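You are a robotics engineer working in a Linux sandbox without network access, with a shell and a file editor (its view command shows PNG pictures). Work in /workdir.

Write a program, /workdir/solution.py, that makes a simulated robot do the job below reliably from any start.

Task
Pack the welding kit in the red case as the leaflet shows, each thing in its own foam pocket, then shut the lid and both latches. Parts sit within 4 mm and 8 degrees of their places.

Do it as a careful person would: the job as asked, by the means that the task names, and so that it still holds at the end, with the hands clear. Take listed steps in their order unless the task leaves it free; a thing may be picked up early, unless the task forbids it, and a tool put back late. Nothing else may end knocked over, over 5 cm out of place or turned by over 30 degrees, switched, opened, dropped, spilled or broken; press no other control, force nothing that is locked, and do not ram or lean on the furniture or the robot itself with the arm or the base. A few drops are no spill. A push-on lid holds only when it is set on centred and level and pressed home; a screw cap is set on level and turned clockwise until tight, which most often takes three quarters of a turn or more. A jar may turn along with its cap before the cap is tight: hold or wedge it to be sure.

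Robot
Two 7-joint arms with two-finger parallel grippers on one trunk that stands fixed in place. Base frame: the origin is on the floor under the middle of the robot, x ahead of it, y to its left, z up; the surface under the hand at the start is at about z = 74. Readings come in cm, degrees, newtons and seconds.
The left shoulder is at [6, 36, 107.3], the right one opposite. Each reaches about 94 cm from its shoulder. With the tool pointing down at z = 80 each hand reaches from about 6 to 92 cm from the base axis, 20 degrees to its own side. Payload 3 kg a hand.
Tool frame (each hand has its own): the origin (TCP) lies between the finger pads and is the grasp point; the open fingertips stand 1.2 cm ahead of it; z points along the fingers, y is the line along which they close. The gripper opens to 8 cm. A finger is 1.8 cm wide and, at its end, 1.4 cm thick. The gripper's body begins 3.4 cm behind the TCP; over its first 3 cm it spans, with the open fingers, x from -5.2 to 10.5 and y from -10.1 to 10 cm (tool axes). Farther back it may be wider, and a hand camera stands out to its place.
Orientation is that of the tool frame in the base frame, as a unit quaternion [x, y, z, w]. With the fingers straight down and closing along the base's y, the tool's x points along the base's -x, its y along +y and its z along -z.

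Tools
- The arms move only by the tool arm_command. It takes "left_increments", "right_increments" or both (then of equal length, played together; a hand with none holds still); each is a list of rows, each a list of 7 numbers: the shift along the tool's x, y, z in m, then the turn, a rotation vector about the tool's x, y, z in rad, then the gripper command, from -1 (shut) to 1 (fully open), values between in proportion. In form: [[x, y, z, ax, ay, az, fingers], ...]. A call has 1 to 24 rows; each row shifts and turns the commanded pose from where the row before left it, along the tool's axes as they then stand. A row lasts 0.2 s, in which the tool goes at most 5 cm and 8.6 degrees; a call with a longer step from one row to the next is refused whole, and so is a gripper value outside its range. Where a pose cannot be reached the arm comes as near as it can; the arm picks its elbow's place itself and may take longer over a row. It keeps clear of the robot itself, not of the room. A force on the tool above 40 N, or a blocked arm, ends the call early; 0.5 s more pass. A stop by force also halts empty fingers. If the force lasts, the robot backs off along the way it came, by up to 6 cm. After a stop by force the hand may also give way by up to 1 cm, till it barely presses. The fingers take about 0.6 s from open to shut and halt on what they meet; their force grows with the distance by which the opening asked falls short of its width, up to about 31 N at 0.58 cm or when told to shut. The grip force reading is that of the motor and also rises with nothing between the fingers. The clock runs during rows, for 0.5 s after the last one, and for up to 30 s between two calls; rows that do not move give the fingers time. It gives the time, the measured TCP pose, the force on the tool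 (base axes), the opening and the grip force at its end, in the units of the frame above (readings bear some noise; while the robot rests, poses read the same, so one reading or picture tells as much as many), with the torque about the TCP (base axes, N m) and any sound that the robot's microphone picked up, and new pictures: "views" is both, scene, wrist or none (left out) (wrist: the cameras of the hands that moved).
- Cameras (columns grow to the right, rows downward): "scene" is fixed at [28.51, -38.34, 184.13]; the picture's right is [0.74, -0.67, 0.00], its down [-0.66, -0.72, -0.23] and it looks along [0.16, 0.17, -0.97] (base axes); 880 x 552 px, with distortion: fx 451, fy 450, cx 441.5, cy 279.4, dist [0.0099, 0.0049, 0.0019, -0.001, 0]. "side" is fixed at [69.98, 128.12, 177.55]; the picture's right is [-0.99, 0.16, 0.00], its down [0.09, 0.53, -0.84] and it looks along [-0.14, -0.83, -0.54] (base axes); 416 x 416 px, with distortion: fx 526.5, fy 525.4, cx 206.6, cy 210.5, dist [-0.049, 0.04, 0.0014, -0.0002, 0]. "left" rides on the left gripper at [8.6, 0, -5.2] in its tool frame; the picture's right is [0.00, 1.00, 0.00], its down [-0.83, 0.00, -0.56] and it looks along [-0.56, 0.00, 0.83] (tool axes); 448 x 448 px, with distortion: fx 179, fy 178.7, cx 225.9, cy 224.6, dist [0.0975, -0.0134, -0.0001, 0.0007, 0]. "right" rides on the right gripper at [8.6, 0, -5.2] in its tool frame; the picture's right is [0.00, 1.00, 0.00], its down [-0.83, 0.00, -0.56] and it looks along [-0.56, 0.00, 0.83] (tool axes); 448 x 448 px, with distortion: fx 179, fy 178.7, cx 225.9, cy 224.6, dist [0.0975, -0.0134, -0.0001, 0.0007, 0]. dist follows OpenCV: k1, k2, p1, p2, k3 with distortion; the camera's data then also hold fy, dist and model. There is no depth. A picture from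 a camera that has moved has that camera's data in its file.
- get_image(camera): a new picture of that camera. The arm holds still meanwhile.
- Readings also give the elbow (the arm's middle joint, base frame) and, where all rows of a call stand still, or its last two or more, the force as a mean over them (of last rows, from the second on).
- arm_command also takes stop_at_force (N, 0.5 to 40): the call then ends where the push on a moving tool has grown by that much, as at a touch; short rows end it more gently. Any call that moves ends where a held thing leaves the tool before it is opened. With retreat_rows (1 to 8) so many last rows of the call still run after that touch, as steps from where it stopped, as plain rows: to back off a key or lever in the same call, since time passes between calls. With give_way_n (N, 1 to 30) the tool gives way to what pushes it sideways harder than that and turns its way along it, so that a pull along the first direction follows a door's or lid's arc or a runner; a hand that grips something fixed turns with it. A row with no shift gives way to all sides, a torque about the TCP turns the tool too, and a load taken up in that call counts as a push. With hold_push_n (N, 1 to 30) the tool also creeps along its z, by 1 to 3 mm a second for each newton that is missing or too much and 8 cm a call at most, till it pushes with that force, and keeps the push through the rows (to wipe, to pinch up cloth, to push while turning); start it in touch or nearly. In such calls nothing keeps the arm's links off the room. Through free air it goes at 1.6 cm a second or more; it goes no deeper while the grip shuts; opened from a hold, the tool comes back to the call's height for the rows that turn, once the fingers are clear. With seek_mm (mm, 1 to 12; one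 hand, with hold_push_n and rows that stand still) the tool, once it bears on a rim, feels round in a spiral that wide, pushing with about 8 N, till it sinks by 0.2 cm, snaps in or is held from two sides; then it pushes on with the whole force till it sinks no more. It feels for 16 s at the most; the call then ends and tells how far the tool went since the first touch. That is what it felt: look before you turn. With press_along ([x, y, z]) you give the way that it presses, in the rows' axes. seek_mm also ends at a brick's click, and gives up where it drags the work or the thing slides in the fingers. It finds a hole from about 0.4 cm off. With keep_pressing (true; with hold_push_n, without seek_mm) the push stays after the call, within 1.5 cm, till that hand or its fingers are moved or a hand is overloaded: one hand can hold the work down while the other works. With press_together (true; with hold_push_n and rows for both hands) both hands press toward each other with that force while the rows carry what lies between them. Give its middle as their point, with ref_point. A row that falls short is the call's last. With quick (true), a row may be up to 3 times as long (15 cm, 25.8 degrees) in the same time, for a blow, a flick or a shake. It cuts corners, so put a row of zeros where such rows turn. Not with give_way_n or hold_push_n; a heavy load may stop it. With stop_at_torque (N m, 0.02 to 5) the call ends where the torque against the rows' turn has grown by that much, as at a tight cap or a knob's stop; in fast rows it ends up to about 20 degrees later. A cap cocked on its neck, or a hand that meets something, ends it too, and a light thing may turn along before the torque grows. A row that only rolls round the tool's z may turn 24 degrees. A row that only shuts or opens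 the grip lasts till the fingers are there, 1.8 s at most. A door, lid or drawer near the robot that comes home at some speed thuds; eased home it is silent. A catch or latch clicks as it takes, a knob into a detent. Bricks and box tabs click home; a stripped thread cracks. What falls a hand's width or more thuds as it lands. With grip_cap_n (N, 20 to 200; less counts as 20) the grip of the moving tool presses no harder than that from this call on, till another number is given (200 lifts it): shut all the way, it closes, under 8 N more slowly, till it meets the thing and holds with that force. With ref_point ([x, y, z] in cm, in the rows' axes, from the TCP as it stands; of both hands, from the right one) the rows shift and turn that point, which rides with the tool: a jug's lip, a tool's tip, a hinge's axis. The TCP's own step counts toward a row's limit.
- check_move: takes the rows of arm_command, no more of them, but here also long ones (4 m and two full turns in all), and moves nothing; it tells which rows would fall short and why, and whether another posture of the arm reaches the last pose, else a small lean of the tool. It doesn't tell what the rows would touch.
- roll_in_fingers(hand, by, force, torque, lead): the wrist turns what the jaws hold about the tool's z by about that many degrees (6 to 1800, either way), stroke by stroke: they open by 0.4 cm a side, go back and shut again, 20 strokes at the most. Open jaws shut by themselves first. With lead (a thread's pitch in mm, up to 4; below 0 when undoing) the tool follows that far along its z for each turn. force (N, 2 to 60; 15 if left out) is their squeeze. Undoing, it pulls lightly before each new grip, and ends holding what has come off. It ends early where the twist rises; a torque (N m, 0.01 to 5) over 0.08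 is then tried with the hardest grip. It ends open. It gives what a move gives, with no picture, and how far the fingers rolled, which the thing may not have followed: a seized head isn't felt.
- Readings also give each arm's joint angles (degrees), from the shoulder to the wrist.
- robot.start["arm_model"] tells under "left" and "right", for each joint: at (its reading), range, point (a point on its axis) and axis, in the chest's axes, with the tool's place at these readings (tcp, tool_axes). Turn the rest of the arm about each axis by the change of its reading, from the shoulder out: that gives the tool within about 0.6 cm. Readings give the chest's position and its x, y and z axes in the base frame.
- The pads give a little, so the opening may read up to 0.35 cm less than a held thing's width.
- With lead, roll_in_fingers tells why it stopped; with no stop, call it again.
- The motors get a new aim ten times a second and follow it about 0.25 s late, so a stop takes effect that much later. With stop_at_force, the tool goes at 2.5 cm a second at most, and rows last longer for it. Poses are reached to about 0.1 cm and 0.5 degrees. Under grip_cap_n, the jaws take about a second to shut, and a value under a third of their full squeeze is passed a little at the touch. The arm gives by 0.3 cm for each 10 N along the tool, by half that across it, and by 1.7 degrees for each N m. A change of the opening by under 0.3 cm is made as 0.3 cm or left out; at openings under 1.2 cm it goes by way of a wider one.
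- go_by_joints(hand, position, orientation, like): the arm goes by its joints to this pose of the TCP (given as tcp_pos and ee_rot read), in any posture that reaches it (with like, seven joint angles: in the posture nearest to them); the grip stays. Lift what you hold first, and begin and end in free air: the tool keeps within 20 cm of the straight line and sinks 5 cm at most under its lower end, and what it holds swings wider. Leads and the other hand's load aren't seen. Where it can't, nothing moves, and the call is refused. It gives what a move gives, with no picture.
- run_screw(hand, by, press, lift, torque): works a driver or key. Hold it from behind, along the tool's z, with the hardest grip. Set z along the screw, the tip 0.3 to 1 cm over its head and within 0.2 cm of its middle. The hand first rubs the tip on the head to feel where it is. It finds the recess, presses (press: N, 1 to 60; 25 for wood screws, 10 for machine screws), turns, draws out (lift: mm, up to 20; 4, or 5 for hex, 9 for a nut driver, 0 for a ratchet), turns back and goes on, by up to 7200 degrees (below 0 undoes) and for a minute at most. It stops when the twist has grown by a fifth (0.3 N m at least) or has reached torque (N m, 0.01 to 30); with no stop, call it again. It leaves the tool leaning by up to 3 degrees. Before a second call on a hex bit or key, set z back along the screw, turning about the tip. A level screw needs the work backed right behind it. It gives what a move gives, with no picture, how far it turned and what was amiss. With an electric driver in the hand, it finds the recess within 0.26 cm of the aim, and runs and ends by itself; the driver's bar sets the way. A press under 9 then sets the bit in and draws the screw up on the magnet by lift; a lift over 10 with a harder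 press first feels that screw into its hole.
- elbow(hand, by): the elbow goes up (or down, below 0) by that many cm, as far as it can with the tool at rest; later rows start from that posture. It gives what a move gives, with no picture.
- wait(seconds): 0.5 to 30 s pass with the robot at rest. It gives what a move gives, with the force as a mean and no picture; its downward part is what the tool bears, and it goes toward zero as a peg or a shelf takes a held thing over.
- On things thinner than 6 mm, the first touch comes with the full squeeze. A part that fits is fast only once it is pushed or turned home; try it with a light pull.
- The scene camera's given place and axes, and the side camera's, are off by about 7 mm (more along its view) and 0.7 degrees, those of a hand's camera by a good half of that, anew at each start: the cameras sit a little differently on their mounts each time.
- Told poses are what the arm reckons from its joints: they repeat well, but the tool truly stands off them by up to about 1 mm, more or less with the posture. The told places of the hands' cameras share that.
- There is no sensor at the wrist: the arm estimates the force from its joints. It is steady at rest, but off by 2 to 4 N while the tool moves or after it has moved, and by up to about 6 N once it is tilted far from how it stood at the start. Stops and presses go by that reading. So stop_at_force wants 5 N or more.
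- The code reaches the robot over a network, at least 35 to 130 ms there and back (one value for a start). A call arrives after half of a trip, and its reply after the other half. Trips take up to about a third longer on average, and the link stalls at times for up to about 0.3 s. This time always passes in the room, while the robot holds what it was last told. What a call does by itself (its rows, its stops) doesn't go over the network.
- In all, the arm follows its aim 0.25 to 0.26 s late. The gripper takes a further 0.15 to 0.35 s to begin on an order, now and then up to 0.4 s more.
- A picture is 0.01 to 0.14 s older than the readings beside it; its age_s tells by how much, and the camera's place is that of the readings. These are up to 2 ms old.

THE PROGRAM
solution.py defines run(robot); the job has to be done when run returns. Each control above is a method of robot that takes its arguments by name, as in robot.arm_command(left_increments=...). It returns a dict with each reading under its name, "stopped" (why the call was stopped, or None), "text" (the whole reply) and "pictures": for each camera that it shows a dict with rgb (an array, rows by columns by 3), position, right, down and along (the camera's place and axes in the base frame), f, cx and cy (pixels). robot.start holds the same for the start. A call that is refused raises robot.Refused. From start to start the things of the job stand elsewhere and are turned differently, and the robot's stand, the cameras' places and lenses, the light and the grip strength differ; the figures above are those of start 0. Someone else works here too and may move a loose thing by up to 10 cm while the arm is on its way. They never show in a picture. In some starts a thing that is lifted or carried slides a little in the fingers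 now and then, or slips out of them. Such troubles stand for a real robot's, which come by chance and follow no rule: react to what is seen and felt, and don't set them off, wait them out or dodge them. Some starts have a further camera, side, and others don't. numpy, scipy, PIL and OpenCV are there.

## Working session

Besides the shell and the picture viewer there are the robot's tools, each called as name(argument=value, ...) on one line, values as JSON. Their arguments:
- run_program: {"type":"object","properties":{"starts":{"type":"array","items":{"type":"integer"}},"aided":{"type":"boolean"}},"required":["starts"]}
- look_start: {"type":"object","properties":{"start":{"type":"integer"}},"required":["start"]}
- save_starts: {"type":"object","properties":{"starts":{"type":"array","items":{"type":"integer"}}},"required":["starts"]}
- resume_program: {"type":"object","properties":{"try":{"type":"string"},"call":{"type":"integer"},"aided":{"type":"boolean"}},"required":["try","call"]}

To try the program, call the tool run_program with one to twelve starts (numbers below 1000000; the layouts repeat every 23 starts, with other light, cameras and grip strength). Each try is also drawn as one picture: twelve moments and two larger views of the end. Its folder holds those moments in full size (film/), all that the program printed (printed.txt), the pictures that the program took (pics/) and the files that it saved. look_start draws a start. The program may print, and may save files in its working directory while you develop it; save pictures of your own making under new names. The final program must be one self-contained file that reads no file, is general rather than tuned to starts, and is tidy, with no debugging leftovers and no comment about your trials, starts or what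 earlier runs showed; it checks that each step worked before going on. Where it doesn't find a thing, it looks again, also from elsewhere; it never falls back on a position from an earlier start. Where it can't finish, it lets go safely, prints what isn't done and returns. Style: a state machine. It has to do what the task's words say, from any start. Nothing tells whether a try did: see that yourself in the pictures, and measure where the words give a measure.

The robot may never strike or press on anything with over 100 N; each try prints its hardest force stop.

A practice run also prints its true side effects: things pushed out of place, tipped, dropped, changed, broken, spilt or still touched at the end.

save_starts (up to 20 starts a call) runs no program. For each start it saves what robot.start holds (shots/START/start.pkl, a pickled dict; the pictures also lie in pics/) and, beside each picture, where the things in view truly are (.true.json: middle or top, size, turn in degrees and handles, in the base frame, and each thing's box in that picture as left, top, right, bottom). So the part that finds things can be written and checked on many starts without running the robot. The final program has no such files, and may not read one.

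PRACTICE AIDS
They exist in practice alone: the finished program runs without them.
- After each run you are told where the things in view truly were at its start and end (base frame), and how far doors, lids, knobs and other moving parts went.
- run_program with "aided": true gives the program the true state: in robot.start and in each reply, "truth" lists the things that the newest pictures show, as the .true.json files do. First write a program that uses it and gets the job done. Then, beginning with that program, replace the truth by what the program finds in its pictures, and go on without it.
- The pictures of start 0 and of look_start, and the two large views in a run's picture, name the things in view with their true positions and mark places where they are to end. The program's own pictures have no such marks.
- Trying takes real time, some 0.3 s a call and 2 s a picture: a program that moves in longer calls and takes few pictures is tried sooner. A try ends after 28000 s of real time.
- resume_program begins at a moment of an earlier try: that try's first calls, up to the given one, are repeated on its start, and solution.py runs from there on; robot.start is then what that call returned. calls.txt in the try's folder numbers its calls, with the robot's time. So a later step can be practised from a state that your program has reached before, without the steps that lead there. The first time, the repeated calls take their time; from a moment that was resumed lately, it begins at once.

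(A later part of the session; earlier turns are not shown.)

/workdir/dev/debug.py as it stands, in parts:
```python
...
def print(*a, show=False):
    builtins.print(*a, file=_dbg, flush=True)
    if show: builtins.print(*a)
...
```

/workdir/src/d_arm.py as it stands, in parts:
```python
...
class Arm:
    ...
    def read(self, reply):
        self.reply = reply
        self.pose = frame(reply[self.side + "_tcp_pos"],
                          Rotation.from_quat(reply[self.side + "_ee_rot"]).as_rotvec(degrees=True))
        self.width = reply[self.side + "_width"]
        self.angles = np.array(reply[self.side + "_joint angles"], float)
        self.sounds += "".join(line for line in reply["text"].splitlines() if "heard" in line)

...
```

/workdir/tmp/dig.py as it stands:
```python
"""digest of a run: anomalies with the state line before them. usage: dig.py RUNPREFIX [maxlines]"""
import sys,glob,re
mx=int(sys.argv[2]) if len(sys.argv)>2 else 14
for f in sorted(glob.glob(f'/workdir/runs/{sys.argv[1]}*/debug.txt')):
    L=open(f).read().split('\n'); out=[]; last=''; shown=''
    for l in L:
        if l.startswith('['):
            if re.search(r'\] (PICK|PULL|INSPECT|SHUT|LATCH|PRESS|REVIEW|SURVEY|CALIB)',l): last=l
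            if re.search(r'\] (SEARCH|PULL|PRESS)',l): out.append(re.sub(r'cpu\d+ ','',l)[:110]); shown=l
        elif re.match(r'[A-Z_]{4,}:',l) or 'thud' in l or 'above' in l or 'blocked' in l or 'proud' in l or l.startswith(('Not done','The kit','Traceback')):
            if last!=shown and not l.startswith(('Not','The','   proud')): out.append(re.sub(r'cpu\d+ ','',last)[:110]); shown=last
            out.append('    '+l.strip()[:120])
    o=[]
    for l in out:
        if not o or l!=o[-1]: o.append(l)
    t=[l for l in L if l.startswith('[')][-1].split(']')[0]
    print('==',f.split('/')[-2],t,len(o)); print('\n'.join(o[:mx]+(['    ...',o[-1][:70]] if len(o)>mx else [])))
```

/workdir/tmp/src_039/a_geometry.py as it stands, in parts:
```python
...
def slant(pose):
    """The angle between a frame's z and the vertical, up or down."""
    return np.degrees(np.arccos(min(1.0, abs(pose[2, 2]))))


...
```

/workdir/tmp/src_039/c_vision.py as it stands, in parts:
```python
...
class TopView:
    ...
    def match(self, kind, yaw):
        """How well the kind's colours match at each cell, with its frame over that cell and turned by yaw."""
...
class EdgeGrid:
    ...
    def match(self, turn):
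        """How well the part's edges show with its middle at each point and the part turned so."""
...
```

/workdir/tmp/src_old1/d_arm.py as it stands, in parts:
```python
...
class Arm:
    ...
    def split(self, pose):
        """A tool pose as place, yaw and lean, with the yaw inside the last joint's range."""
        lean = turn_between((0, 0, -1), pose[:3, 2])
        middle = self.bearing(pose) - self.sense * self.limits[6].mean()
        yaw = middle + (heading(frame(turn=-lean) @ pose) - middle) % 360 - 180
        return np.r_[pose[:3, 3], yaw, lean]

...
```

```bash
cd /workdir; python3 tmp/dig.py 040 2>&1 | cut -c1-220 | head -90; for s in 191 214; do tail -n 14 runs/040_start$s/debug.txt | cut -c1-200; done
```

```text
== 040_start191 [2224s cpu337 call1048 18
[990s call481] PRESS 
    proud 0.17
[1244s call598] PULL marker [34.6 -9.3] right yaw149 slant52 skew0 open0.0 lid12.0  [-4.09 -5.68  0.  ]
[1468s call692] PRESS 
    proud 0.04
[1498s call704] PICK stand foot [10.2 49.1] left yaw83 slant0 skew20 open4.0 lid105.0  
    PICK: the left arm did not get through (stopped in row 14 (left hand): the force on the tool changed by as much as was a
[1596s call743] PICK stand foot [ 5.9 39.9] left yaw15 slant8 skew0 open3.2 lid105.0 direct 
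    INSERT: the stand foot has slipped out of the fingers
[1706s call793] PICK stand foot [13.3 27.4] right yaw-17 slant0 skew0 open3.2 lid105.0 direct 
    INSERT: the stand foot has slipped out of the fingers
[1871s call877] PRESS 
    proud 0.03
[1968s call935] PRESS 
    ...
    The kit is packed, the lid shut and both latches closed.
== 040_start197 [2365s cpu414 call1116 15
[274s call117] PICK welder [  2.4 -36.1] right yaw-87 slant0 skew0 open7.4 lid105.0 direct 
    INSERT: the welder has slipped out of the fingers
[447s call173] PICK welder [  6. -36.] right yaw-90 slant0 skew0 open7.4 lid105.0 direct 
    PICK: the welder has slipped out of the fingers
[937s call408] PICK medium cup die [-13.8  24.8] right yaw0 slant0 skew0 open5.0 lid105.0 direct 
    INSERT: the medium cup die has slipped out of the fingers
[1298s call552] PICK medium cup die [-12.1  28. ] left yaw15 slant0 skew0 open5.0 lid105.0 direct 
    PICK: the medium cup die has slipped out of the fingers
[1993s call932] PRESS 
    proud 0.02
[2056s call967] PRESS 
    proud 0.04
[2118s call1001] PRESS 
    proud 0.05
    ...
    The kit is packed, the lid shut and both latches closed.
== 040_start198 [2439s cpu287 call1211 16
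[486s call223] PICK welder [ -3.6 -34.1] right yaw-90 slant0 skew0 open7.4 lid105.0 direct 
    PICK: the welder has slipped out of the fingers
[678s call321] SEARCH 
[867s call424] SEARCH 
[1195s call575] SEARCH 
[1376s call660] PICK large cup die [-19.4  44.9] left yaw-0 slant28 skew0 open5.8 lid105.0 direct 
    PICK: the large cup die has slipped out of the fingers
[1540s call740] PICK medium nose die [-17.5   6.8] right yaw-0 slant0 skew0 open3.6 lid105.0 direct 
    PICK: the medium nose die has slipped out of the fingers
[2142s call1058] PRESS 
    proud -0.02
[2225s call1103] PRESS 
    proud 0.01
[2288s call1137] PRESS 
    ...
    The kit is packed, the lid shut and both latches closed.
== 040_start199 [1752s cpu181 call894 15
[817s call416] PRESS 
    proud 0.03
[1070s call565] PRESS 
    proud 0.05
[1094s call577] PICK stand foot [-0.  39.5] left yaw87 slant0 skew0 open3.2 lid105.0 direct 
    INSERT: the stand foot has slipped out of the fingers
[1291s call666] PRESS 
    proud 0.03
[1366s call707] PRESS 
    proud 0.05
[1609s call832] PRESS 
    proud 0.06
[1649s call852] PRESS 
    proud -0.03
    ...
    The kit is packed, the lid shut and both latches closed.
== 040_start201 [1623s cpu159 call827 7
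[1144s call574] PRESS 
    proud 0.02
[1227s call620] PRESS 
    proud 0.04
[1303s call662] PRESS 
    proud 0.04
    The kit is packed, the lid shut and both latches closed.
== 040_start214 [1866s cpu263 call941 12
[1143s call579] PULL marker [34.6 -9.4] right yaw150 slant52 skew0 open0.0 lid12.0  [-4.04 -5.71  0.  ]
[1206s call595] PICK marker [ 31.2 -13.9] right yaw132 slant46 skew58 open7.3 lid12.0  
    PICK: the fingers closed to 0.0 cm on the marker
[1278s call633] PICK marker [ 28.7 -12.1] right yaw128 slant46 skew35 open4.5 lid12.0  
    PICK: the fingers closed to 1.04 cm on the marker
[1478s call733] PRESS 
    proud 0.05
[1625s call808] PRESS 
    proud 0.02
[1694s call846] PRESS 
    proud 0.01
    The kit is packed, the lid shut and both latches closed.
== 040_start220 [1975s cpu216 call985 13
   #193 check 0.90 n130 d[-0.02  0.04 -0.08] r[ 1.3  1.  -0.3] z74.90 t2
   #193 check 0.89 n163 d[ 0.02 -0.02 -0.02] r[ 0.8 -0.6 -0.3] z75.46 t1
   #193 check 0.94 n100 d[ 0.01 -0.01 -0.05] r[0.2 0.6 0.5] z75.13 t1
   #193 check 0.92 n84 d[-0.02  0.02 -0.05] r[ 0.4 -0.8 -0.6] z75.13 t1
   #193 check 0.67 n150 d[-0.01  0.08 -0.12] r[ 3.4 -1.1 -0.4] z75.33 t4
[2169s cpu336 call1025] SHUT 
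   #194 case 0.77 n773 d[ 0.02 -0.02  0.  ] r[0. 0. 0.] z76.18 t0
   gap -0.04888077167667859
[2203s cpu337 call1038] LATCH 
      call1045 arm_command ['heard: click'] None
[2224s cpu337 call1048] LATCH 
      call1057 arm_command ['heard: click'] None
The kit is packed, the lid shut and both latches closed.
mounts [(array([ 0.1 , -0.37, -0.31]), array([-0.24,  0.12, -0.35])), (array([ 0.11, -0.2 , -0.46]), array([ 0.11,  0.17, -0.19]))]
   #172 check 0.88 n125 d[ 0.01  0.03 -0.08] r[ 0.4  1.8 -0.2] z74.90 t2
   #172 check 0.92 n143 d[0.07 0.02 0.03] r[1.1 0.  0.2] z75.51 t1
   #172 check 0.95 n94 d[ 0.02 -0.03 -0.05] r[1.1 1.9 1. ] z75.13 t2
   #172 check 0.92 n82 d[ 0.05  0.01 -0.07] r[ 0.6  0.3 -0. ] z75.11 t1
   #172 check 0.63 n138 d[-0.02  0.03 -0.14] r[ 4.  -0.2  0.5] z75.31 t4
[1810s cpu262 call918] SHUT 
   #173 case 0.65 n708 d[ 0.03 -0.    0.  ] r[-0.  -0.  -0.1] z76.18 t0
   gap -0.15601684529221416
[1843s cpu263 call931] LATCH 
      call938 arm_command ['heard: click'] None
[1866s cpu263 call941] LATCH 
      call950 arm_command ['heard: click'] None
The kit is packed, the lid shut and both latches closed.
mounts [(array([0.06, 0.38, 0.48]), array([-0.06,  0.05,  0.16])), (array([-0.37, -0.15,  0.69]), array([-0.31,  0.03,  0.41]))]
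```

```bash
cd /workdir; grep -n -i -E "40 N|above|over" runs/040_start*/debug.txt | grep -v hover | cut -c1-300 | head; grep -n "call704" runs/040_start191/debug.txt; awk '/call69[0-9]\] CHOOSE/,/call743/' runs/040_start191/debug.txt | cut -c1-330 | head -50
```

```text
runs/040_start191/debug.txt:248:      call631 arm_command [] stopped in row 1 (right hand): the force on the tool passed its limit at 40 N (the readings are from after the stop); the commanded pose is now the measured one
runs/040_start191/debug.txt:279:[1518s cpu221 call709] RECOVER 
runs/040_start191/debug.txt:302:[1610s cpu236 call751] RECOVER 
runs/040_start191/debug.txt:318:[1725s cpu259 call803] RECOVER 
runs/040_start191/debug.txt:374:[2007s cpu287 call956] RECOVER 
runs/040_start197/debug.txt:18:[299s cpu71 call129] RECOVER 
runs/040_start197/debug.txt:40:[458s cpu159 call180] RECOVER 
runs/040_start197/debug.txt:124:[951s cpu214 call416] RECOVER 
runs/040_start197/debug.txt:162:[1310s cpu341 call559] RECOVER 
runs/040_start198/debug.txt:50:[499s cpu93 call230] RECOVER 
273:[1498s cpu216 call704] CHOOSE woodenblo(-10,39,0) standfoot(10,49,103) standfoot(13,27,163) key(8,-24,180)
274:[1498s cpu221 call704] PICK stand foot [10.2 49.1] left yaw83 slant0 skew20 open4.0 lid105.0  
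[1481s cpu211 call698] CHOOSE 
[1481s cpu216 call698] INSPECT stand foot [10.2 49.1] left yaw84 slant0 skew20 open4.0 lid105.0  
   #133 inspect 1.00 n54 d[-0.04  0.01 -0.  ] r[ 0.  -0.  -0.1] z73.95 t0
[1498s cpu216 call704] CHOOSE woodenblo(-10,39,0) standfoot(10,49,103) standfoot(13,27,163) key(8,-24,180)
[1498s cpu221 call704] PICK stand foot [10.2 49.1] left yaw83 slant0 skew20 open4.0 lid105.0  
   #134 hover 0.95 n113 d[-0.    0.   -0.02] r[-0. -0. -0.] z73.93 t0
   #134 last 0.92 n59 d[-0.    0.06 -0.  ] r[-0.  -0.  -0.1] z73.92 t0
      call709 arm_command [] stopped in row 14 (left hand): the force on the tool changed by as much as was asked; the commanded pose now lies on the row's line, as far along as the tool got
PICK: the left arm did not get through (stopped in row 14 (left hand): the force on the tool changed by as much as was asked; the commanded pose now lies on the row's line, as far along as the tool got)
[1518s cpu221 call709] RECOVER 
   #135 case 1.00 n262 d[ 0.03 -0.09 -0.04] r[ 0.   0.  -0.1] z76.18 t0
[1531s cpu222 call717] CHOOSE woodenblo(-10,39,0) standfoot(10,49,103) standfoot(13,27,163) key(8,-24,180)
[1531s cpu227 call717] INSPECT stand foot [10.2 49.1] left yaw83 slant0 skew20 open4.0 lid105.0  
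   #136 inspect 1.00 n54 d[ 0.01 -0.02 -0.  ] r[-0. -0. -0.] z73.92 t0
[1549s cpu227 call723] CHOOSE woodenblo(-10,39,0) standfoot(10,49,103) standfoot(13,27,163) key(8,-24,180)
[1549s cpu233 call723] PICK stand foot [10.2 49.1] left yaw-97 slant15 skew20 open4.1 lid105.0  
   #137 hover 0.84 n118 d[ 0.    0.01 -0.05] r[ 0. -0. -0.] z73.87 t0
   #137 last 0.69 n64 d[0.02 0.01 0.  ] r[ 0.   0.  -0.1] z73.87 t0
   #138 load 0.92 n49 d[0.13 0.01 0.04] r[-0.  -0.   0.1]
[1569s cpu233 call730] SET_DOWN 
   #139 load 0.94 n49 d[-0.  0.  0.] r[-0. -0. -0.]
   set d[ 0.02 -0.05 -0.14] r[-0.2  0.2 -0.2] F[ 0.2 -0.9  3.6] w1.98 q[  6.  30.  -1. 128.  10.  37.  11.] ()
[1590s cpu234 call740] CHOOSE woodenblo(-10,39,0) standfoot(13,27,163) key(8,-24,180) standfoot(6,40,-165)
[1590s cpu235 call740] INSPECT stand foot [ 6. 40.] left yaw15 slant8 skew0 open3.2 lid105.0 direct 
   #140 inspect 1.00 n47 d[-0.06 -0.08 -0.  ] r[-0.   0.  -0.3] z74.00 t0
[1596s cpu236 call743] PICK stand foot [ 5.9 39.9] left yaw15 slant8 skew0 open3.2 lid105.0 direct 
```

```bash
cd /workdir; awk '/call55[0-9]\]/,/call68[0-9]\]/' runs/040_start214/debug.txt | cut -c1-250 | head -70; grep -n -A3 -B12 "SEARCH" runs/040_start198/debug.txt | cut -c1-330 | head -70
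```

```text
[1062s cpu132 call551] INSERT 
   #122 load 0.42 n68 d[ 0. -0. -0.] r[0. 0. 0.]
   #122 case 1.00 n68 d[-0.11  0.01  0.03] r[ 0.  -0.  -0.1] z76.18 t0
   down d[ 0.01 -0.01  0.69] r[-0.2 -0.1  0.3] F[ 4.1 -1.9 -2. ] w4.95 q[ 60.  55.  -8.  82. -33.  30.  81.] (False, 0.6)
[1079s cpu132 call561] CHECK 
   #123 check 0.82 n67 d[ 0.04 -0.02 -0.05] r[ 0.4  0.8 -0.2] z74.93 t1
[1079s cpu132 call562] CHOOSE 
   #124 case 0.99 n125 d[ 0.07 -0.07  0.01] r[-0.  -0.   0.1] z76.19 t0
[1133s cpu163 call573] INSPECT marker [34.6 -9.4] right yaw149 slant52 skew0 open0.0 lid12.0  [-4.12 -5.66  0.  ]
   #125 inspect 0.69 n61 d[ 0.06  0.02 -0.  ] r[0.  0.  0.8] z73.99 t0
[1143s cpu164 call579] CHOOSE woodenblo(-10,39,0) standfoot(10,49,103) standfoot(13,27,163) marker(35,-9,-15) key(16,36,15)
[1143s cpu195 call579] PULL marker [34.6 -9.4] right yaw150 slant52 skew0 open0.0 lid12.0  [-4.04 -5.71  0.  ]
   #126 hover 0.65 n110 d[0.02 0.07 0.02] r[ 0.   0.  -0.3] z74.02 t0
   #126 last 0.62 n49 d[0.   0.01 0.  ] r[ 0.  -0.  -0.3] z74.02 t0
[1192s cpu195 call588] CHOOSE woodenblo(-10,39,0) standfoot(10,49,103) standfoot(13,27,163) marker(31,-15,-16) key(16,36,15)
[1192s cpu197 call588] INSPECT marker [ 30.7 -15. ] right yaw132 slant46 skew58 open7.3 lid12.0  
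   #127 inspect 0.79 n63 d[ 0.52  1.15 -0.  ] r[ 0.   0.  -0.1] z74.01 t0
[1206s cpu199 call595] CHOOSE woodenblo(-10,39,0) standfoot(10,49,103) standfoot(13,27,163) marker(31,-14,-16) key(16,36,15)
[1206s cpu201 call595] PICK marker [ 31.2 -13.9] right yaw132 slant46 skew58 open7.3 lid12.0  
   #128 hover 0.56 n92 d[-0.03 -0.02  0.03] r[-0.   0.  -0.5] z74.04 t0
   #128 last 0.50 n30 d[-0.07  0.    0.  ] r[-0.  -0.   0.4] z74.04 t0
PICK: the fingers closed to 0.0 cm on the marker
[1231s cpu203 call608] RECOVER 
[1233s cpu203 call609] CHOOSE woodenblo(-10,39,0) standfoot(10,49,103) standfoot(13,27,163) marker(31,-14,-16) key(16,36,15)
[1233s cpu206 call609] INSPECT marker [ 31.2 -13.9] right yaw132 slant46 skew58 open7.3 lid12.0  
   #129 inspect 0.16 n61 d[-0.86  1.47 -0.  ] r[-0.   0.  -1.1] z74.04 t0
   #130 inspect 0.15 n122 d[ 0.02  0.04 -0.  ] r[-0. -0. -0.] z74.04 t0
[1245s cpu208 call615] CHOOSE 
[1245s cpu208 call615] TRACE 
[1264s cpu213 call629] CHOOSE woodenblo(-10,39,0) standfoot(10,49,103) standfoot(13,27,163) key(16,36,15) marker(29,-12,3)
[1264s cpu215 call629] INSPECT marker [ 28.7 -12.1] right yaw128 slant46 skew35 open4.5 lid12.0  
   #136 inspect 0.77 n62 d[ 0.05 -0.01 -0.  ] r[0.  0.  0.4] z73.88 t0
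[1278s cpu215 call633] CHOOSE woodenblo(-10,39,0) standfoot(10,49,103) standfoot(13,27,163) key(16,36,15) marker(29,-12,3)
[1278s cpu218 call633] PICK marker [ 28.7 -12.1] right yaw128 slant46 skew35 open4.5 lid12.0  
   #137 hover 0.82 n115 d[-0.03 -0.01  0.05] r[-0.   0.  -0.1] z73.94 t0
   #137 last 0.86 n53 d[-0. -0.  0.] r[-0.  -0.  -0.1] z73.94 t0
PICK: the fingers closed to 1.04 cm on the marker
[1299s cpu219 call643] RECOVER 
[1300s cpu219 call644] CHOOSE woodenblo(-10,39,0) standfoot(10,49,103) standfoot(13,27,163) key(16,36,15) marker(29,-12,3)
[1300s cpu221 call644] INSPECT marker [ 28.7 -12.1] right yaw128 slant46 skew35 open4.5 lid12.0  
   #138 inspect 0.32 n67 d[-0.57 -0.39  0.  ] r[0.  0.  7.5] z73.94 t0
   #139 inspect 0.30 n132 d[-0.54 -0.4   0.01] r[ 0.  -0.   7.4] z73.94 t0
[1319s cpu223 call653] CHOOSE 
[1319s cpu223 call653] TRACE 
[1333s cpu228 call663] CHOOSE woodenblo(-10,39,0) standfoot(10,49,103) standfoot(13,27,163) key(16,36,15) marker(29,-12,26)
[1333s cpu229 call663] INSPECT marker [ 29.2 -12.2] right yaw136 slant46 skew20 open3.5 lid12.0  
   #145 inspect 0.78 n64 d[ 0.09  0.02 -0.  ] r[-0.   0.   0.3] z73.98 t0
[1347s cpu230 call667] CHOOSE woodenblo(-10,39,0) standfoot(10,49,103) standfoot(13,27,163) key(16,36,15) marker(29,-12,26)
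[1347s cpu232 call667] PICK marker [ 29.3 -12.1] right yaw136 slant46 skew20 open3.5 lid12.0  
   #146 hover 0.80 n115 d[-0.03 -0.01  0.03] r[0.  0.  0.4] z74.01 t0
   #146 last 0.93 n51 d[-0.01  0.01 -0.  ] r[0.  0.  0.1] z74.01 t0
   #147 load 0.91 n19 d[ 0.13  0.01 -0.01] r[ 0.  -0.   2.2]
[1367s cpu233 call679] SET_DOWN 
   #148 load 0.85 n19 d[ 0.    0.01 -0.  ] r[-0. -0. -0.]
   set d[-0.03  0.1  -0.05] r[-0.2 -0.2  0. ] F[-0.2  1.2  2.5] w1.39 q[  9.  35. -10. 125. -79.  40. -30.] ()
[1402s cpu236 call696] CHOOSE woodenblo(-10,39,0) standfoot(10,49,103) standfoot(13,27,163) key(16,36,15) marker(12,-36,15)
[1430s cpu237 call705] INSPECT marker [ 12. -36.] right yaw105 slant15 skew0 open2.7 lid105.0 direct 
   #149 inspect 0.91 n45 d[-0.02  0.09 -0.  ] r[-0.  -0.  -0.6] z74.02 t0
[1440s cpu238 call711] PICK marker [ 12.  -35.9] right yaw104 slant15 skew0 open2.7 lid105.0 direct 
   #150 hover 0.84 n109 d[ 0.   -0.03 -0.03] r[-0. -0.  0.] z73.99 t0
   #150 last 0.81 n64 d[-0.01 -0.   -0.  ] r[-0. -0.  0.] z73.99 t0
   #151 load 0.78 n27 d[0.01 0.01 0.02] r[-0.  -0.   0.1]
[1452s cpu238 call718] INSERT 
   #152 load 0.71 n27 d[ 0. -0.  0.] r[ 0. -0.  0.]
   #152 case 1.00 n235 d[-0.01  0.06  0.01] r[ 0.  -0.   0.2] z76.20 t0
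   down d[ 0.05 -0.02  0.44] r[ 0.  -0.   0.2] F[ 1.4  0.2 -0.1] w1.39 q[ 33.  22.   2. 139.  14.  32.  22.] (False, 0.4)
[1478s cpu238 call733] CHECK 
[1478s cpu238 call733] PRESS 
      call738 arm_command [] stopped in row 5 (right hand): the force on the tool changed by as much as was asked; the commanded pose now lies on the row's line, as far along as the tool got
   proud 0.05
83-   #69 inspect 1.00 n86 d[-0.02  0.04  0.  ] r[ 0. -0. -0.] z74.03 t0
84-[644s cpu111 call302] PICK medium cup die [ 4.7 35.8] left yaw-0 slant0 skew0 open5.0 lid105.0 direct 
85-   #70 hover 0.92 n202 d[ 0. -0. -0.] r[-0. -0. -0.] z74.03 t0
86-   #70 last 0.88 n116 d[ 0.01 -0.01 -0.01] r[-0. -0.  0.] z74.02 t0
87-   #71 load 0.94 n83 d[ 0.02  0.02 -0.03] r[0.1 0.  0. ]
88-[655s cpu111 call309] INSERT 
89-   #72 load 0.85 n83 d[ 0.  0. -0.] r[-0. -0. -0.]
90-   #72 case 0.99 n547 d[-0.    0.03 -0.01] r[0.1 0.  0.1] z76.18 t0
91-   down d[ 0.04 -0.04  0.02] r[-0.1 -0.  -0. ] F[-0.7  1.1  6.2] w3.76 q[ 42.  26.   1. 134.  -1.  20.  14.] (False, 0.0)
92-[677s cpu112 call320] CHECK 
93-   #73 check 0.84 n81 d[-0.03 -0.01 -0.07] r[ 0.4  1.2 -0. ] z74.52 t1
94-[678s cpu112 call321] CHOOSE 
95:[678s cpu112 call321] SEARCH 
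96-   #87 case 0.99 n448 d[-0.04 -0.06 -0.01] r[-0.   0.   0.5] z76.17 t0
97-   #90 case 0.98 n323 d[ 0.16 -0.02 -0.02] r[-0.  -0.1 -0.3] z76.15 t0
98-[867s cpu132 call424] CHOOSE woodenblo(-11,38,0) tapemeasu(-14,-24,89) standfoot(-3,22,7) marker(-4,-22,-84) coupler(-13,33) coupler(-17,38) mediumnos(-17,7) largenose(-14,24) smallnose(-4,30) bolt(-12,45) bolt(7,30) bolt(11,23) standfoot(16,-36,90) key(22,-36,0)
99:[867s cpu132 call424] SEARCH 
100-   #97 case 0.99 n449 d[-0.06 -0.04  0.07] r[0.1 0.1 0.5] z76.22 t0
101-   #113 case 0.99 n448 d[ 0.09 -0.11 -0.05] r[-0.  -0.   0.2] z76.17 t0
102-   #116 case 0.99 n346 d[ 0.09 -0.07  0.02] r[-0.  -0.  -0.3] z76.19 t0
103-[1195s cpu164 call575] CHOOSE woodenblo(-11,38,0) tapemeasu(-14,-24,89) standfoot(-3,22,7) marker(-4,-22,-84) coupler(-13,33) coupler(-17,38) bolt(-12,45) bolt(7,30) bolt(11,23) standfoot(16,-36,90) key(22,-36,0) smallnose(-4,30) mediumnos(-17,7) largenose(-14,24)
104:[1195s cpu164 call575] SEARCH 
105-   #123 case 0.99 n447 d[-0.02 -0.05 -0.01] r[0.  0.1 0.4] z76.17 t0
106-[1360s cpu181 call656] CHOOSE woodenblo(-11,38,0) tapemeasu(-14,-24,89) standfoot(-3,22,7) marker(-4,-22,-84) coupler(-13,33) coupler(-17,38) bolt(-12,45) bolt(7,30) bolt(11,23) standfoot(16,-36,90) key(22,-36,0) smallnose(-4,30) mediumnos(-17,7) largenose(-14,24) largecupd(-19,45)
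107-[1360s cpu182 call656] INSPECT large cup die [-19.4  44.9] left yaw-0 slant28 skew0 open5.8 lid105.0 direct 
```

```bash
cd /workdir; sed -n 225,256p runs/040_start191/debug.txt | cut -c1-260; echo; grep -n -E "CHOOSE [a-z]|SEARCH" runs/040_start198/debug.txt | head -4 | cut -c1-420; grep -n -E "CHOOSE [a-z]|SEARCH" runs/040_start221/debug.txt | head -3 | cut -c1-420; grep -c SEARCH runs/040_*/debug.txt; sed -n 365,385p runs/040_start191/debug.txt | cut -c1-260
```

```text
[1161s cpu132 call568] INSERT 
   #118 load 0.52 n68 d[-0.  0.  0.] r[-0. -0. -0.]
   #118 case 0.87 n87 d[ 0.04 -0.01  0.04] r[-0.  -0.  -0.1] z76.26 t0
   down d[-0.05  0.03  0.66] r[-0.2 -0.   0.1] F[ 0.1  0.3 -1.5] w4.94 q[ 59.  55.  -7.  82. -33.  31.  81.] (False, 0.7)
[1178s cpu132 call578] CHECK 
   #119 check 0.86 n67 d[ 0.03 -0.01 -0.07] r[-0.1  1.1 -0.4] z74.99 t1
[1179s cpu132 call579] CHOOSE 
   #120 case 1.00 n153 d[ 0.09  0.02 -0.07] r[ 0.  -0.  -0.2] z76.19 t0
[1232s cpu163 call590] INSPECT marker [34.5 -9.2] right yaw149 slant52 skew0 open0.0 lid12.0  [-4.08 -5.69  0.  ]
   #121 inspect 0.57 n61 d[ 0.07 -0.09 -0.  ] r[-0.   0.  -0.1] z74.00 t0
   #122 inspect 0.55 n122 d[ 0.07 -0.09 -0.  ] r[-0.   0.  -0.1] z73.99 t0
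[1244s cpu164 call598] CHOOSE woodenblo(-10,39,0) standfoot(10,49,104) standfoot(13,27,163) marker(35,-9,-16) key(8,-24,180)
[1244s cpu196 call598] PULL marker [34.6 -9.3] right yaw149 slant52 skew0 open0.0 lid12.0  [-4.09 -5.68  0.  ]
   #123 hover 0.57 n174 d[-0.01 -0.    0.03] r[-0.   0.  -0.1] z74.03 t0
   #123 last 0.62 n52 d[-0.01 -0.01  0.  ] r[-0.  -0.  -0.2] z74.03 t0
[1293s cpu196 call607] CHOOSE woodenblo(-10,39,0) standfoot(10,49,104) standfoot(13,27,163) marker(30,-15,-16) key(8,-24,180)
[1293s cpu199 call607] INSPECT marker [ 30.5 -14.9] right yaw132 slant46 skew58 open7.3 lid12.0  
   #124 inspect 0.59 n62 d[ 0.52  1.01 -0.  ] r[-0.   0.  -1.3] z74.02 t0
   #125 inspect 0.68 n121 d[0.54 0.99 0.03] r[-0.   0.  -0.5] z74.06 t0
[1317s cpu201 call619] CHOOSE woodenblo(-10,39,0) standfoot(10,49,104) standfoot(13,27,163) marker(31,-14,-16) key(8,-24,180)
[1317s cpu203 call619] PICK marker [ 31.  -13.9] right yaw132 slant46 skew58 open7.3 lid12.0  
   #126 hover 0.73 n162 d[ 0.09 -0.04 -0.03] r[-0.   0.   0.8] z74.02 t0
   #126 last 0.84 n41 d[ 0.   -0.03  0.  ] r[-0.  -0.  -0.1] z74.02 t0
      call631 arm_command [] stopped in row 1 (right hand): the force on the tool passed its limit at 40 N (the readings are from after the stop); the commanded pose is now the measured one
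   #127 load 0.00 n11 d[ 0. -0.  0.] r[0.  0.  0.1]
[1344s cpu206 call633] SET_DOWN 
   #128 load 0.00 n11 d[0. 0. 0.] r[0. 0. 0.]
      call656 arm_command [] stopped in row 13 (right hand): the force on the tool changed by as much as was asked; the commanded pose now lies on the row's line, as far along as the tool got
   set d[0.11 0.01 0.1 ] r[ 0.1 -0.   0. ] F[-2.5 -0.8  0.3] w1.41 q[-5. 48. -2. 94. -3. 84. -5.] ()
[1394s cpu208 call658] CHOOSE woodenblo(-10,39,0) standfoot(10,49,104) standfoot(13,27,163) key(8,-24,180) marker(12,-34,-90)
[1425s cpu209 call668] INSPECT marker [ 12. -34.] right yaw0 slant0 skew0 open2.7 lid105.0 direct 
   #129 inspect 0.78 n57 d[1.5  0.03 0.  ] r[-0.  -0.   0.9] z74.02 t0

9:[255s cpu56 call120] CHOOSE welder(-4,-34,-180) woodenblo(-11,38,0) tapemeasu(-14,-24,89) standfoot(-3,22,7) key(24,-22,80) marker(-4,-22,-84) coupler(-13,33) coupler(-17,38) mediumnos(-17,7) largenose(-14,24) mediumcup(5,36) smallcupd(7,43) smallnose(-4,30) bolt(-12,45) bolt(7,30) bolt(11,23) standfoot(28,17,131)
15:[304s cpu72 call145] CHOOSE welder(-4,-34,-180) woodenblo(-11,38,0) tapemeasu(-14,-24,89) standfoot(-3,22,7) key(24,-22,80) marker(-4,-22,-84) coupler(-13,33) coupler(-17,38) mediumnos(-17,7) largenose(-14,24) mediumcup(5,36) smallcupd(7,43) smallnose(-4,30) bolt(-12,45) bolt(7,30) bolt(11,23) standfoot(22,18,139)
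18:[321s cpu77 call149] CHOOSE welder(-4,-34,-180) woodenblo(-11,38,0) tapemeasu(-14,-24,89) standfoot(-3,22,7) key(24,-22,80) marker(-4,-22,-84) coupler(-13,33) coupler(-17,38) mediumnos(-17,7) largenose(-14,24) mediumcup(5,36) smallcupd(7,43) smallnose(-4,30) bolt(-12,45) bolt(7,30) bolt(11,23) standfoot(22,18,139)
27:[384s cpu84 call175] CHOOSE welder(-4,-34,-180) woodenblo(-11,38,0) tapemeasu(-14,-24,89) standfoot(-3,22,7) key(24,-22,80) marker(-4,-22,-84) coupler(-13,33) coupler(-17,38) mediumnos(-17,7) largenose(-14,24) mediumcup(5,36) smallcupd(7,43) smallnose(-4,30) bolt(-12,45) bolt(7,30) bolt(11,23) standfoot(16,-36,90)
8:[188s cpu52 call89] CHOOSE welder(-4,-34,180) woodenblo(-10,39,0) tapemeasu(-14,-24,88) standfoot(-3,22,7) key(24,-22,80) marker(-4,-22,-84) coupler(-13,33) coupler(-17,38) mediumcup(5,36) smallcupd(7,43) largenose(-13,24) mediumnos(-17,7) smallnose(-4,30) largecupd(-19,45) bolt(7,30) bolt(-12,45) bolt(11,23) standfoot(28,17,131)
11:[205s cpu60 call92] CHOOSE welder(-4,-34,180) woodenblo(-10,39,0) tapemeasu(-14,-24,88) standfoot(-3,22,7) key(24,-22,80) marker(-4,-22,-84) coupler(-13,33) coupler(-17,38) mediumcup(5,36) smallcupd(7,43) largenose(-13,24) mediumnos(-17,7) smallnose(-4,30) largecupd(-19,45) bolt(7,30) bolt(-12,45) bolt(11,23) standfoot(28,17,130)
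24:[306s cpu91 call134] CHOOSE welder(-4,-34,180) woodenblo(-10,39,0) tapemeasu(-14,-24,88) standfoot(-3,22,7) key(24,-22,80) marker(-4,-22,-84) coupler(-13,33) coupler(-17,38) mediumcup(5,36) smallcupd(7,43) largenose(-13,24) mediumnos(-17,7) smallnose(-4,30) largecupd(-19,45) bolt(7,30) bolt(-12,45) bolt(11,23) standfoot(15,35,70)
runs/040_start191/debug.txt:0
runs/040_start197/debug.txt:0
runs/040_start198/debug.txt:3
runs/040_start199/debug.txt:0
runs/040_start201/debug.txt:0
runs/040_start214/debug.txt:0
runs/040_start220/debug.txt:0
runs/040_start221/debug.txt:0
runs/040_start222/debug.txt:0
runs/040_start224/debug.txt:0
[1980s cpu286 call941] CHOOSE 
[1980s cpu286 call941] INSPECT key [  8. -24.] right yaw90 slant0 skew0 open2.8 lid105.0 direct 
   #173 inspect 0.99 n88 d[-0.01 -0.04  0.  ] r[ 0.   0.  -1.5] z74.00 t0
[1993s cpu286 call948] PICK key [  8. -24.] right yaw89 slant0 skew0 open2.8 lid105.0 direct 
   #174 hover 0.92 n186 d[-0.03 -0.01  0.  ] r[-0.   0.  -0.1] z74.01 t0
   #174 last 0.97 n98 d[-0.03 -0.    0.  ] r[-0.  0. -0.] z74.01 t0
   #175 load 0.76 n53 d[0.   0.04 0.03] r[-0.   0.   0.8]
      call956 arm_command [] stopped in row 6 (right hand): the held thing left the tool; the commanded pose is now the measured one
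PICK: the key has slipped out of the fingers
[2007s cpu287 call956] RECOVER 
   #176 case 1.00 n86 d[ 0.    0.03 -0.08] r[ 0.  -0.   0.3] z76.17 t0
[2019s cpu288 call963] CHOOSE 
[2019s cpu288 call963] TRACE 
   #184 guess 0.86 n500 d[ 5.45 -1.25 -3.02] r[  -0.3    0.3 -179.2] z73.98 t0
   #184 traced 0.88 n697 d[ 5.45 -1.24 -3.02] r[   0.     0.  -179.2] z73.98 t0
[2073s cpu330 call980] CHOOSE woodenblo(-10,39,0) key(8,-25,-179)
[2073s cpu331 call980] INSPECT key [  8.2 -25.2] right yaw91 slant0 skew0 open2.8 lid105.0 direct 
   #185 inspect 0.99 n88 d[0.01 0.01 0.  ] r[ 0.  0. -0.] z74.00 t0
[2096s cpu331 call982] PICK key [  8.2 -25.2] right yaw91 slant0 skew0 open2.8 lid105.0 direct 
   #186 hover 0.95 n186 d[-0.01 -0.   -0.02] r[0. 0. 0.] z73.98 t0
   #186 last 0.95 n98 d[-0.02 -0.01  0.  ] r[0.  0.  0.1] z73.98 t0
```

```bash
cd /workdir; cat src/e_scene.py
```

```text
# ---------------------------------------------------------------------------- what is known

def has_fallen(pose):
    """Whether a part in this frame does anything but stand on the bench."""
    return bool(pose[2, 2] < 0.999 or pose[2, 3] > BENCH_HEIGHT + 0.3)


@dataclass(eq=False)
class Part:
    """A thing that lies loose, and the views in which it was last seen from near by.

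    It is staged if a hand left it there, and elusive if it did not show from where the fingers hover over it.
    """
    kind: Kind
    pose: np.ndarray
    views: tuple = ()
    staged: bool = False
    elusive: bool = False

    @property
    def solids(self):
        return moved(self.pose, self.kind.solids)

    @property
    def middle(self):
        return carry(self.pose, self.kind.middle)

    @property
    def fallen(self):
        return has_fallen(self.pose)

    def resembles(self, other):
        far, angle = apart(self.pose, other.pose)
        return self.kind is other.kind and far < 0.6 and (angle < 10 or not self.kind.repeat)


class Scene:
    """The case with its lid, the furniture round it, and the things that are loose or packed."""

    def __init__(self, case):
        self.case = self.bench = case
        self.lid = LID_OPEN
        self.folds = dict.fromkeys(LATCHES, 0.0)
        self.loose = []
        self.packed = {}
        self.mistakes = []

    def fixtures(self, lid=None, flaps=LATCHES):
        lid = moved(lid_frame(self.lid if lid is None else lid),
                    LID + [FLAP.moved(flap_frame(latch, self.folds[latch])) for latch in flaps])
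        return moved(self.bench, [BENCH] + FURNITURE) + moved(self.case, [FOAM] + TRAY + lid)

    def things(self, without=None):
        """The loose and the packed things, leaving out one part or pocket."""
        packed = [moved(self.case @ pose, pocket.kind.solids)
                  for pocket, pose in self.packed.items() if pocket is not without]
        return sum([part.solids for part in self.loose if part is not without] + packed, [])

    def behind_lid(self, part):
        x, y, _ = carry(inverse(self.case), part.pose[:3, 3])
        return bool(x > 12 and abs(y) < 16)

    def on_bench(self, pose, margin=2.6):
        x, y, _ = carry(inverse(self.bench), pose[:3, 3])
        return -21.6 + margin < x < 47.6 - margin and y > -45.7 + margin

    def hazard(self, points):
        """How bad it would be if a part fell from each of these points."""
        x, y, z = np.moveaxis(carry(inverse(self.bench), points), -1, 0)
        below = points * (1, 1, 0) + (0, 0, BENCH_HEIGHT + 1.5)
        return (4 * (distance(moved(self.case, [FOAM]), below) < 2) + 20 * ((x < -19) | (y < -43))
                + 0.5 * np.maximum(z - 5, 0) + 2 * sum(distance(part.solids, below) < 2.5 for part in self.loose))

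    def empty_pockets(self):
        return [pocket for pocket in POCKETS if pocket not in self.packed]

    def missing(self, kind):
        """How many parts of a kind are neither packed nor found."""
        wanted = sum(pocket.kind is kind for pocket in self.empty_pockets()) if kind.pockets else 1
        return wanted - sum(part.kind is kind for part in self.loose)

    def forget(self, part):
        self.loose.remove(part)
        self.mistakes.append(part)

    def confirm(self, part, kind, pose, views):
        """Takes over what a near look has shown. Another part that was taken for this one is forgotten."""
        part.kind, part.pose, part.views = kind, pose, views
        if self.missing(kind) < 0:
            others = [other for other in self.loose if other.kind is kind and other is not part]
            self.loose.remove(others[0] if others else part)

    def fit_case(self, views, reaches, arm=None, solids=()):
        """Fits the case's frame to the mouths of the empty pockets, and with it the mount of an arm's camera."""
        mouths = joined([pocket.edges for pocket in self.empty_pockets()])
        doubt = (1, 1, 0.003, 0.02, 0.02, 2) if arm else (1, 1, 0.08, 0.08, 0.08, 2)
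        return fit(views, lambda eye: mouths, level(self.case, FOAM_TOP), doubt, reaches,
                   moved(self.case, TRAY) + list(solids) + self.things(), arm=arm)

    def fit_full_case(self, views, reaches, solids=()):
        """Fits the case's frame to the parts that are packed."""
        def edges(eye):
            return joined([carry_edges(pose, pocket.kind.edges(carry(inverse(pose), eye)))
                           for pocket, pose in self.packed.items()])

        return fit(views, edges, level(self.case, FOAM_TOP), (1, 1, 0.003, 0.02, 0.02, 2), reaches,
                   moved(self.case, TRAY + [SUNK_FOAM]) + list(solids))

    def follow_case(self, view, solids=()):
        """Fits the case's frame anew, near where it was or else where its rim shows. Gives the fit if it is good."""
        known = self.case
        ways = [(self.fit_case, 0.6)] * bool(self.empty_pockets()) + [(self.fit_full_case, 0.37)] * bool(self.packed)
        for moved_far in (False, True):
            self.case = spot_case(view) if moved_far else known
            for (way, bar), reaches in itertools.product(ways, ((3, 2, 1.5, 1.5), (9, 6, 4, 3, 2, 1.5))):
                found = way([view], reaches, solids=solids)
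                if found.agreement > bar + 0.1 * moved_far and found.count > 35:
                    self.case = found.pose
                    return found
        self.case = known
        return None

    def shows_lid_shut(self, view):
        points = plane_points(self.case, np.arange(-9, 10), np.arange(-16, 17), 4.8)
        return redness(view.sample(view.project(points)))[view.sees(points)].mean() > 0.5

    def fit_packed(self, views, pocket):
        return fit(views, pocket.kind.edges, self.case @ self.packed[pocket], (0.05, 0.05, 0.3, 2, 2, 1), (5, 3, 2, 1.5),
                   self.things(pocket) + moved(self.case, TRAY + [SUNK_FOAM]))

    def identify(self, views, part):
        """A part's kind, which is changed only if another one clearly fits better, and its best fit."""
        poses = [part.pose @ spin(z=turn) for turn in ((0, 90, 180, 270) if part.kind is TAPE else (0,))]
        if part.kind is MARKER:
            other_way, cap = part.pose @ shift(y=-3.2) @ spin(z=180), np.linspace((0, 2.3, 1.2), (0, 4.5, 1.2), 6)
            solids = self.fixtures()[1:] + self.things(part)
            if views[-1].light(carry(other_way, cap), solids) < 0.8 * views[-1].light(carry(part.pose, cap), solids):
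                poses = [other_way]
        fits = []
        for search, reaches in ((0.8, (6, 4, 2.5, 1.5)), (0, (2, 1.5)), (2, (3, 2, 1.5))):
            if not any(found.agreement > 0.68 for _, found in fits):
                fits += [(kind, self.fit_part(views, Part(kind, pose), reaches, part, search))
                         for kind in (DIES if part.kind in DIES else [part.kind]) for pose in poses]
        kind, found = max(fits, key=lambda item: item[1].agreement + 0.05 * (item[0] is part.kind))
        return kind if found.agreement > 0.6 else part.kind, found

    def fit_part(self, views, part, reaches, without=None, search=0.0):
        """Fits a part that stands on the bench, after a search that far round its supposed place."""
        kind, pose = part.kind, part.pose
        doubt = (0.5, 0.5, 0.05 if len(views) > 1 else 0.01, 0.05, 0.05, 8 if kind.repeat else 0.01)
        views = [view for view in views if np.linalg.norm(view.eye - pose[:3, 3]) < 30 + kind.radius]
        solids = self.fixtures()[1:] + self.things(without or part)
        if search:
            pose, score = max((slide(views, kind.edges, spun, search, solids)
                               for spun in [turned(pose, (0, 0, yaw)) for yaw in ((0, -7, 7) if kind.repeat else (0,))]),
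                              key=lambda result: result[1])
            if score < 0.12:
                return Fit(pose)
        return fit(views, kind.edges, pose, doubt, (12, 9, *reaches) if kind is WELDER else reaches, solids)

    def supports(self):
        """What a part may have fallen on. The foam is left low, as a part may have sunk into a pocket."""
        fixtures = [solid for solid in self.fixtures() if solid.colour != "foam"]
        return fixtures + self.things() + moved(self.case, [POCKET_FLOOR])

    def fit_tumbled(self, views, kind, pose, doubt=(0.4, 0.4, 0.4, 8, 8, 8)):
        """Fits a part that may lie in any way."""
        solids = [solid for solid in self.supports()[1:] if solid.distance(pose[:3, 3]) < 12]
        centred = fit(views, lambda eye: carry_edges(shift(*-kind.middle), kind.edges(eye + kind.middle, True)),
                      pose @ shift(*kind.middle), doubt, np.geomspace(min(1.5 * kind.size, 9), 1.5, 4), solids)
        return replace(centred, pose=centred.pose @ shift(*-kind.middle))

    def find_tumbled(self, views, kind, place, reach):
        """The fits of a part that lies in any way, about so near to a place."""
        solids, tried, fits = self.supports(), [], []
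        for pose in EdgeGrid(views, kind, place, reach).guesses(solids):
            near = [other for other in tried if np.linalg.norm((other - pose) @ (*kind.middle, 1)) < 1.2]
            angles = [apart(other, pose)[1] if kind.repeat else np.linalg.norm(turn_between(other[:3, 2], pose[:3, 2]))
                      for other in near]
            fresh = len(near) < 36 / reach and min(angles, default=180) > 13
            if fresh and distance(solids, carry(pose, kind.shell)).min() > -0.8:
                tried.append(pose)
                fits.append(self.fit_tumbled(views, kind, pose))
            if len(tried) > 5 * reach + 10:
                break
        return [found for found in fits if -0.4 < distance(solids, carry(found.pose, kind.shell)).min() < 1.8
                and distance(moved(self.case, KEEPERS), carry(found.pose, kind.middle)) > 0.9]

    def suspects(self, views, kind, place):
        """The likeliest fits of a part that has fallen at a place, then those farther round it."""
        def off(found):
            return np.hypot(*(carry(found.pose, kind.middle) - place)[:2])

        for tiles in ([(0, 0, 0)], [*12 * circle(4), *17 * circle(8)[1::2]]):
            fits = [found for tile in tiles for found in self.find_tumbled(views, kind, place + tile, 6)]
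            fits = sorted((found for found in fits if found.agreement > 0.35),
                          key=lambda found: found.merit(0.2 + 0.012 * off(found)))
            for _ in range(3):
                if fits:
                    yield fits[-1]
                    fits = [found for found in fits if np.linalg.norm((found.pose - fits[-1].pose) @ (*kind.middle, 1)) > 2]

    def settle(self, views, kind, pose):
        """The frame of a fallen part, set right onto the bench if it rests there alone."""
        if kind is MARKER:
            pose = pose @ frame(kind.middle, (0, bearing(pose[2, [2, 0]]), 0)) @ shift(*-kind.middle)
        rest = kind.settled(pose)
        alone = distance(self.supports()[1:], carry(rest, kind.shell)).min() > 0.2
        if abs((rest - pose)[2] @ (*kind.middle, 1)) > 0.4 or apart(rest, pose)[1] > (30 if alone else 5):
            return pose
        return self.fit_tumbled(views, kind, rest, (0.4, 0.4, 0.003, 0.02, 0.02, 8)).pose

    def take_in(self, part):
        """Takes note of a part that was traced. It may happen to sit in an empty pocket as it should."""
        for pocket in self.empty_pockets():
            local, period = inverse(self.case @ pocket.pose) @ part.pose, part.kind.repeat or 1
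            seat = spin(z=period * round(heading(local) / period))
            if pocket.kind is part.kind and apart(local, seat)[0] < 0.3 and apart(local, seat)[1] < 5:
                self.packed[pocket] = pocket.pose @ seat
                return
        self.loose.append(part if part.fallen else replace(part, views=(), staged=False))

    def detect(self, views):
        """Looks in the views for the things that are missing, the plainest first."""
        solids = moved(self.bench, FURNITURE) + moved(self.case, TRAY + moved(lid_frame(self.lid), LID))
        tops = {}
        for group in ([WELDER], [BLOCK], [TAPE], [FOOT], [KEY], [MARKER], [COUPLER], DIES, [BOLT]):
            wanted, finds = sum(self.missing(kind) for kind in group), []
            if not wanted or not views:
                continue
            focus = group[0].focus
            top = tops[focus] = tops.get(focus) or TopView(views, self.bench, focus, solids)
            low = top.points[top.seen] * (1, 1, 0) + (0, 0, BENCH_HEIGHT + 1.5)
            free = top.seen.copy()
            free[top.seen] = distance(moved(self.case, [FOAM]) + self.things(), low) > 0.8
            for kind in group:
                for pose in top.guesses(kind, free, 3 + wanted * (3 if kind is BOLT else 1)):
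                    found = self.fit_part(views, Part(kind, pose), (4, 3, 2, 1.5), search=1.8)
                    finds.append((found.agreement * found.count / (found.count + 20), Part(kind, found.pose)))
            settled = []
            for score, part in sorted(finds, key=lambda find: -find[0]):
                mistaken = any(part.resembles(other) for other in self.mistakes)
                taken = any(apart(part.pose, other.pose)[0] < part.kind.radius for other in settled)
                room = part.kind.skin.clearance(self.fixtures()[1:], part.pose[None], 1)[0]
                fits_there = room > (0.3 if part.kind is BOLT else -0.25) and self.on_bench(part.pose, 0.3)
                if score > 0.4 and fits_there and not mistaken and not taken:
                    settled.append(part)
                    if self.missing(part.kind) > 0:
                        self.loose.append(part)
```

```bash
cd /workdir; cat > tmp/t120.py <<'E'
import glob,re,collections
stat=collections.defaultdict(collections.Counter)
for f in sorted(glob.glob('runs/0[234]*_start*/debug.txt')):
    run=f.split('/')[1]
    if int(run[:3])<27: continue
    L=open(f).read().split('\n')
    st=None
    for i,l in enumerate(L):
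        m=re.match(r'\[\d+s cpu\d+ call\d+\] (\w+) ?(.*)',l)
        if m: st=m.groups()
        if 'limit at 40' in l: print(run,st[0],st[1][:90],'|',l.strip()[:70], '|', L[i-1].strip()[:60])
        if m and m[1]=='PICK':
            k=re.match(r'([a-z ]+) \[.*slant(\d+) skew(\d+)',m[2])
            body=[]
            for x in L[i+1:]:
                if x.startswith('['): nxt=x;break
                body.append(x)
            b=' '.join(body)
            out='40N' if 'limit at 40' in b else 'closed' if 'closed to' in b else 'slip' if 'slipped' in b else 'blocked' if 'not get' in b else 'again' if 'INSPECT' in nxt else 'ok'
            kind=k[1] if k[1] in('marker','stand foot','key','welder','tape measure','bolt') else 'round'
            stat[(kind,'skew%d'%(int(k[3])//20*20+ (1 if 0<int(k[3])<20 else 0)),'slant>25' if int(k[2])>25 else 'upright')][out]+=1
for k in sorted(stat): print(k,dict(stat[k]))
E
python3 tmp/t120.py
```

```text
032_start8 PICK stand foot [22.6 30.1] left yaw-143 slant15 skew0 open3.2 lid105.0   | call129 go_by_joints [] stopped (left hand): the force on the tool pas | [245s cpu60 call126] PICK stand foot [22.6 30.1] left yaw-14
032_start8 PICK stand foot [22.6 30.1] left yaw-143 slant15 skew0 open3.2 lid105.0   | PICK: the left arm did not get through (stopped (left hand): the force | call129 go_by_joints [] stopped (left hand): the force on th
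032_start8 INSERT  | call323 arm_command [] stopped in row 2 (right hand): the force on the | down d[-0.07 -0.09  0.3 ] r[ 0.   0.4 -0.3] F[-3.3 -2.4  3. 
034_start133 INSERT  | call756 arm_command [] stopped in row 10 (right hand): the force on th | #144 case 0.91 n100 d[ 0.07 -0.14  0.05] r[-0.  0. -0.] z76.
036_start145 PICK medium nose die [18.8 12.3] left yaw165 slant0 skew0 open3.6 lid12.0   | call139 arm_command [] stopped in row 10 (left hand): the force on the | [273s cpu74 call136] PICK medium nose die [18.8 12.3] left y
036_start145 PICK medium nose die [18.8 12.3] left yaw165 slant0 skew0 open3.6 lid12.0   | PICK: the left arm did not get through (stopped in row 10 (left hand): | call139 arm_command [] stopped in row 10 (left hand): the fo
040_start191 PICK marker [ 31.  -13.9] right yaw132 slant46 skew58 open7.3 lid12.0   | call631 arm_command [] stopped in row 1 (right hand): the force on the | #126 last 0.84 n41 d[ 0.   -0.03  0.  ] r[-0.  -0.  -0.1] z7
('bolt', 'skew0', 'slant>25') {'ok': 7}
('bolt', 'skew0', 'upright') {'ok': 211, 'slip': 2, 'again': 2}
('bolt', 'skew1', 'upright') {'ok': 3}
('bolt', 'skew100', 'upright') {'ok': 2}
('bolt', 'skew160', 'upright') {'ok': 1}
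('bolt', 'skew40', 'upright') {'ok': 2}
('bolt', 'skew60', 'upright') {'ok': 1}
('key', 'skew0', 'slant>25') {'ok': 4}
('key', 'skew0', 'upright') {'ok': 91, 'slip': 3}
('key', 'skew20', 'slant>25') {'ok': 13}
('key', 'skew20', 'upright') {'again': 1, 'ok': 14}
('marker', 'skew0', 'slant>25') {'ok': 3}
('marker', 'skew0', 'upright') {'again': 1, 'ok': 75, 'closed': 1}
('marker', 'skew20', 'slant>25') {'ok': 14, 'slip': 1, 'closed': 1}
('marker', 'skew20', 'upright') {'ok': 6}
('marker', 'skew40', 'slant>25') {'closed': 3, 'again': 1, 'ok': 5, 'slip': 1, '40N': 1}
('marker', 'skew40', 'upright') {'ok': 1}
('round', 'skew0', 'slant>25') {'ok': 18, 'closed': 1, 'slip': 1}
('round', 'skew0', 'upright') {'ok': 580, 'again': 7, 'slip': 8, '40N': 1}
('round', 'skew1', 'slant>25') {'ok': 1}
('round', 'skew1', 'upright') {'ok': 1}
('round', 'skew100', 'upright') {'ok': 1}
('round', 'skew140', 'upright') {'ok': 1}
('round', 'skew160', 'upright') {'ok': 3}
('round', 'skew80', 'upright') {'ok': 1}
('stand foot', 'skew0', 'slant>25') {'ok': 8}
('stand foot', 'skew0', 'upright') {'ok': 174, 'slip': 2, 'blocked': 1, '40N': 1, 'again': 2, 'closed': 2}
('stand foot', 'skew1', 'upright') {'ok': 5, 'blocked': 1}
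('stand foot', 'skew20', 'slant>25') {'again': 1, 'ok': 7}
('stand foot', 'skew20', 'upright') {'ok': 18, 'slip': 1, 'blocked': 2}
('stand foot', 'skew40', 'slant>25') {'ok': 17, 'closed': 3, 'again': 1}
('stand foot', 'skew40', 'upright') {'ok': 12}
('tape measure', 'skew0', 'slant>25') {'ok': 7}
('tape measure', 'skew0', 'upright') {'ok': 70, 'slip': 3}
('tape measure', 'skew1', 'slant>25') {'ok': 3}
('tape measure', 'skew1', 'upright') {'ok': 5}
('welder', 'skew0', 'upright') {'ok': 71, 'again': 4, 'slip': 3, 'blocked': 3}
```

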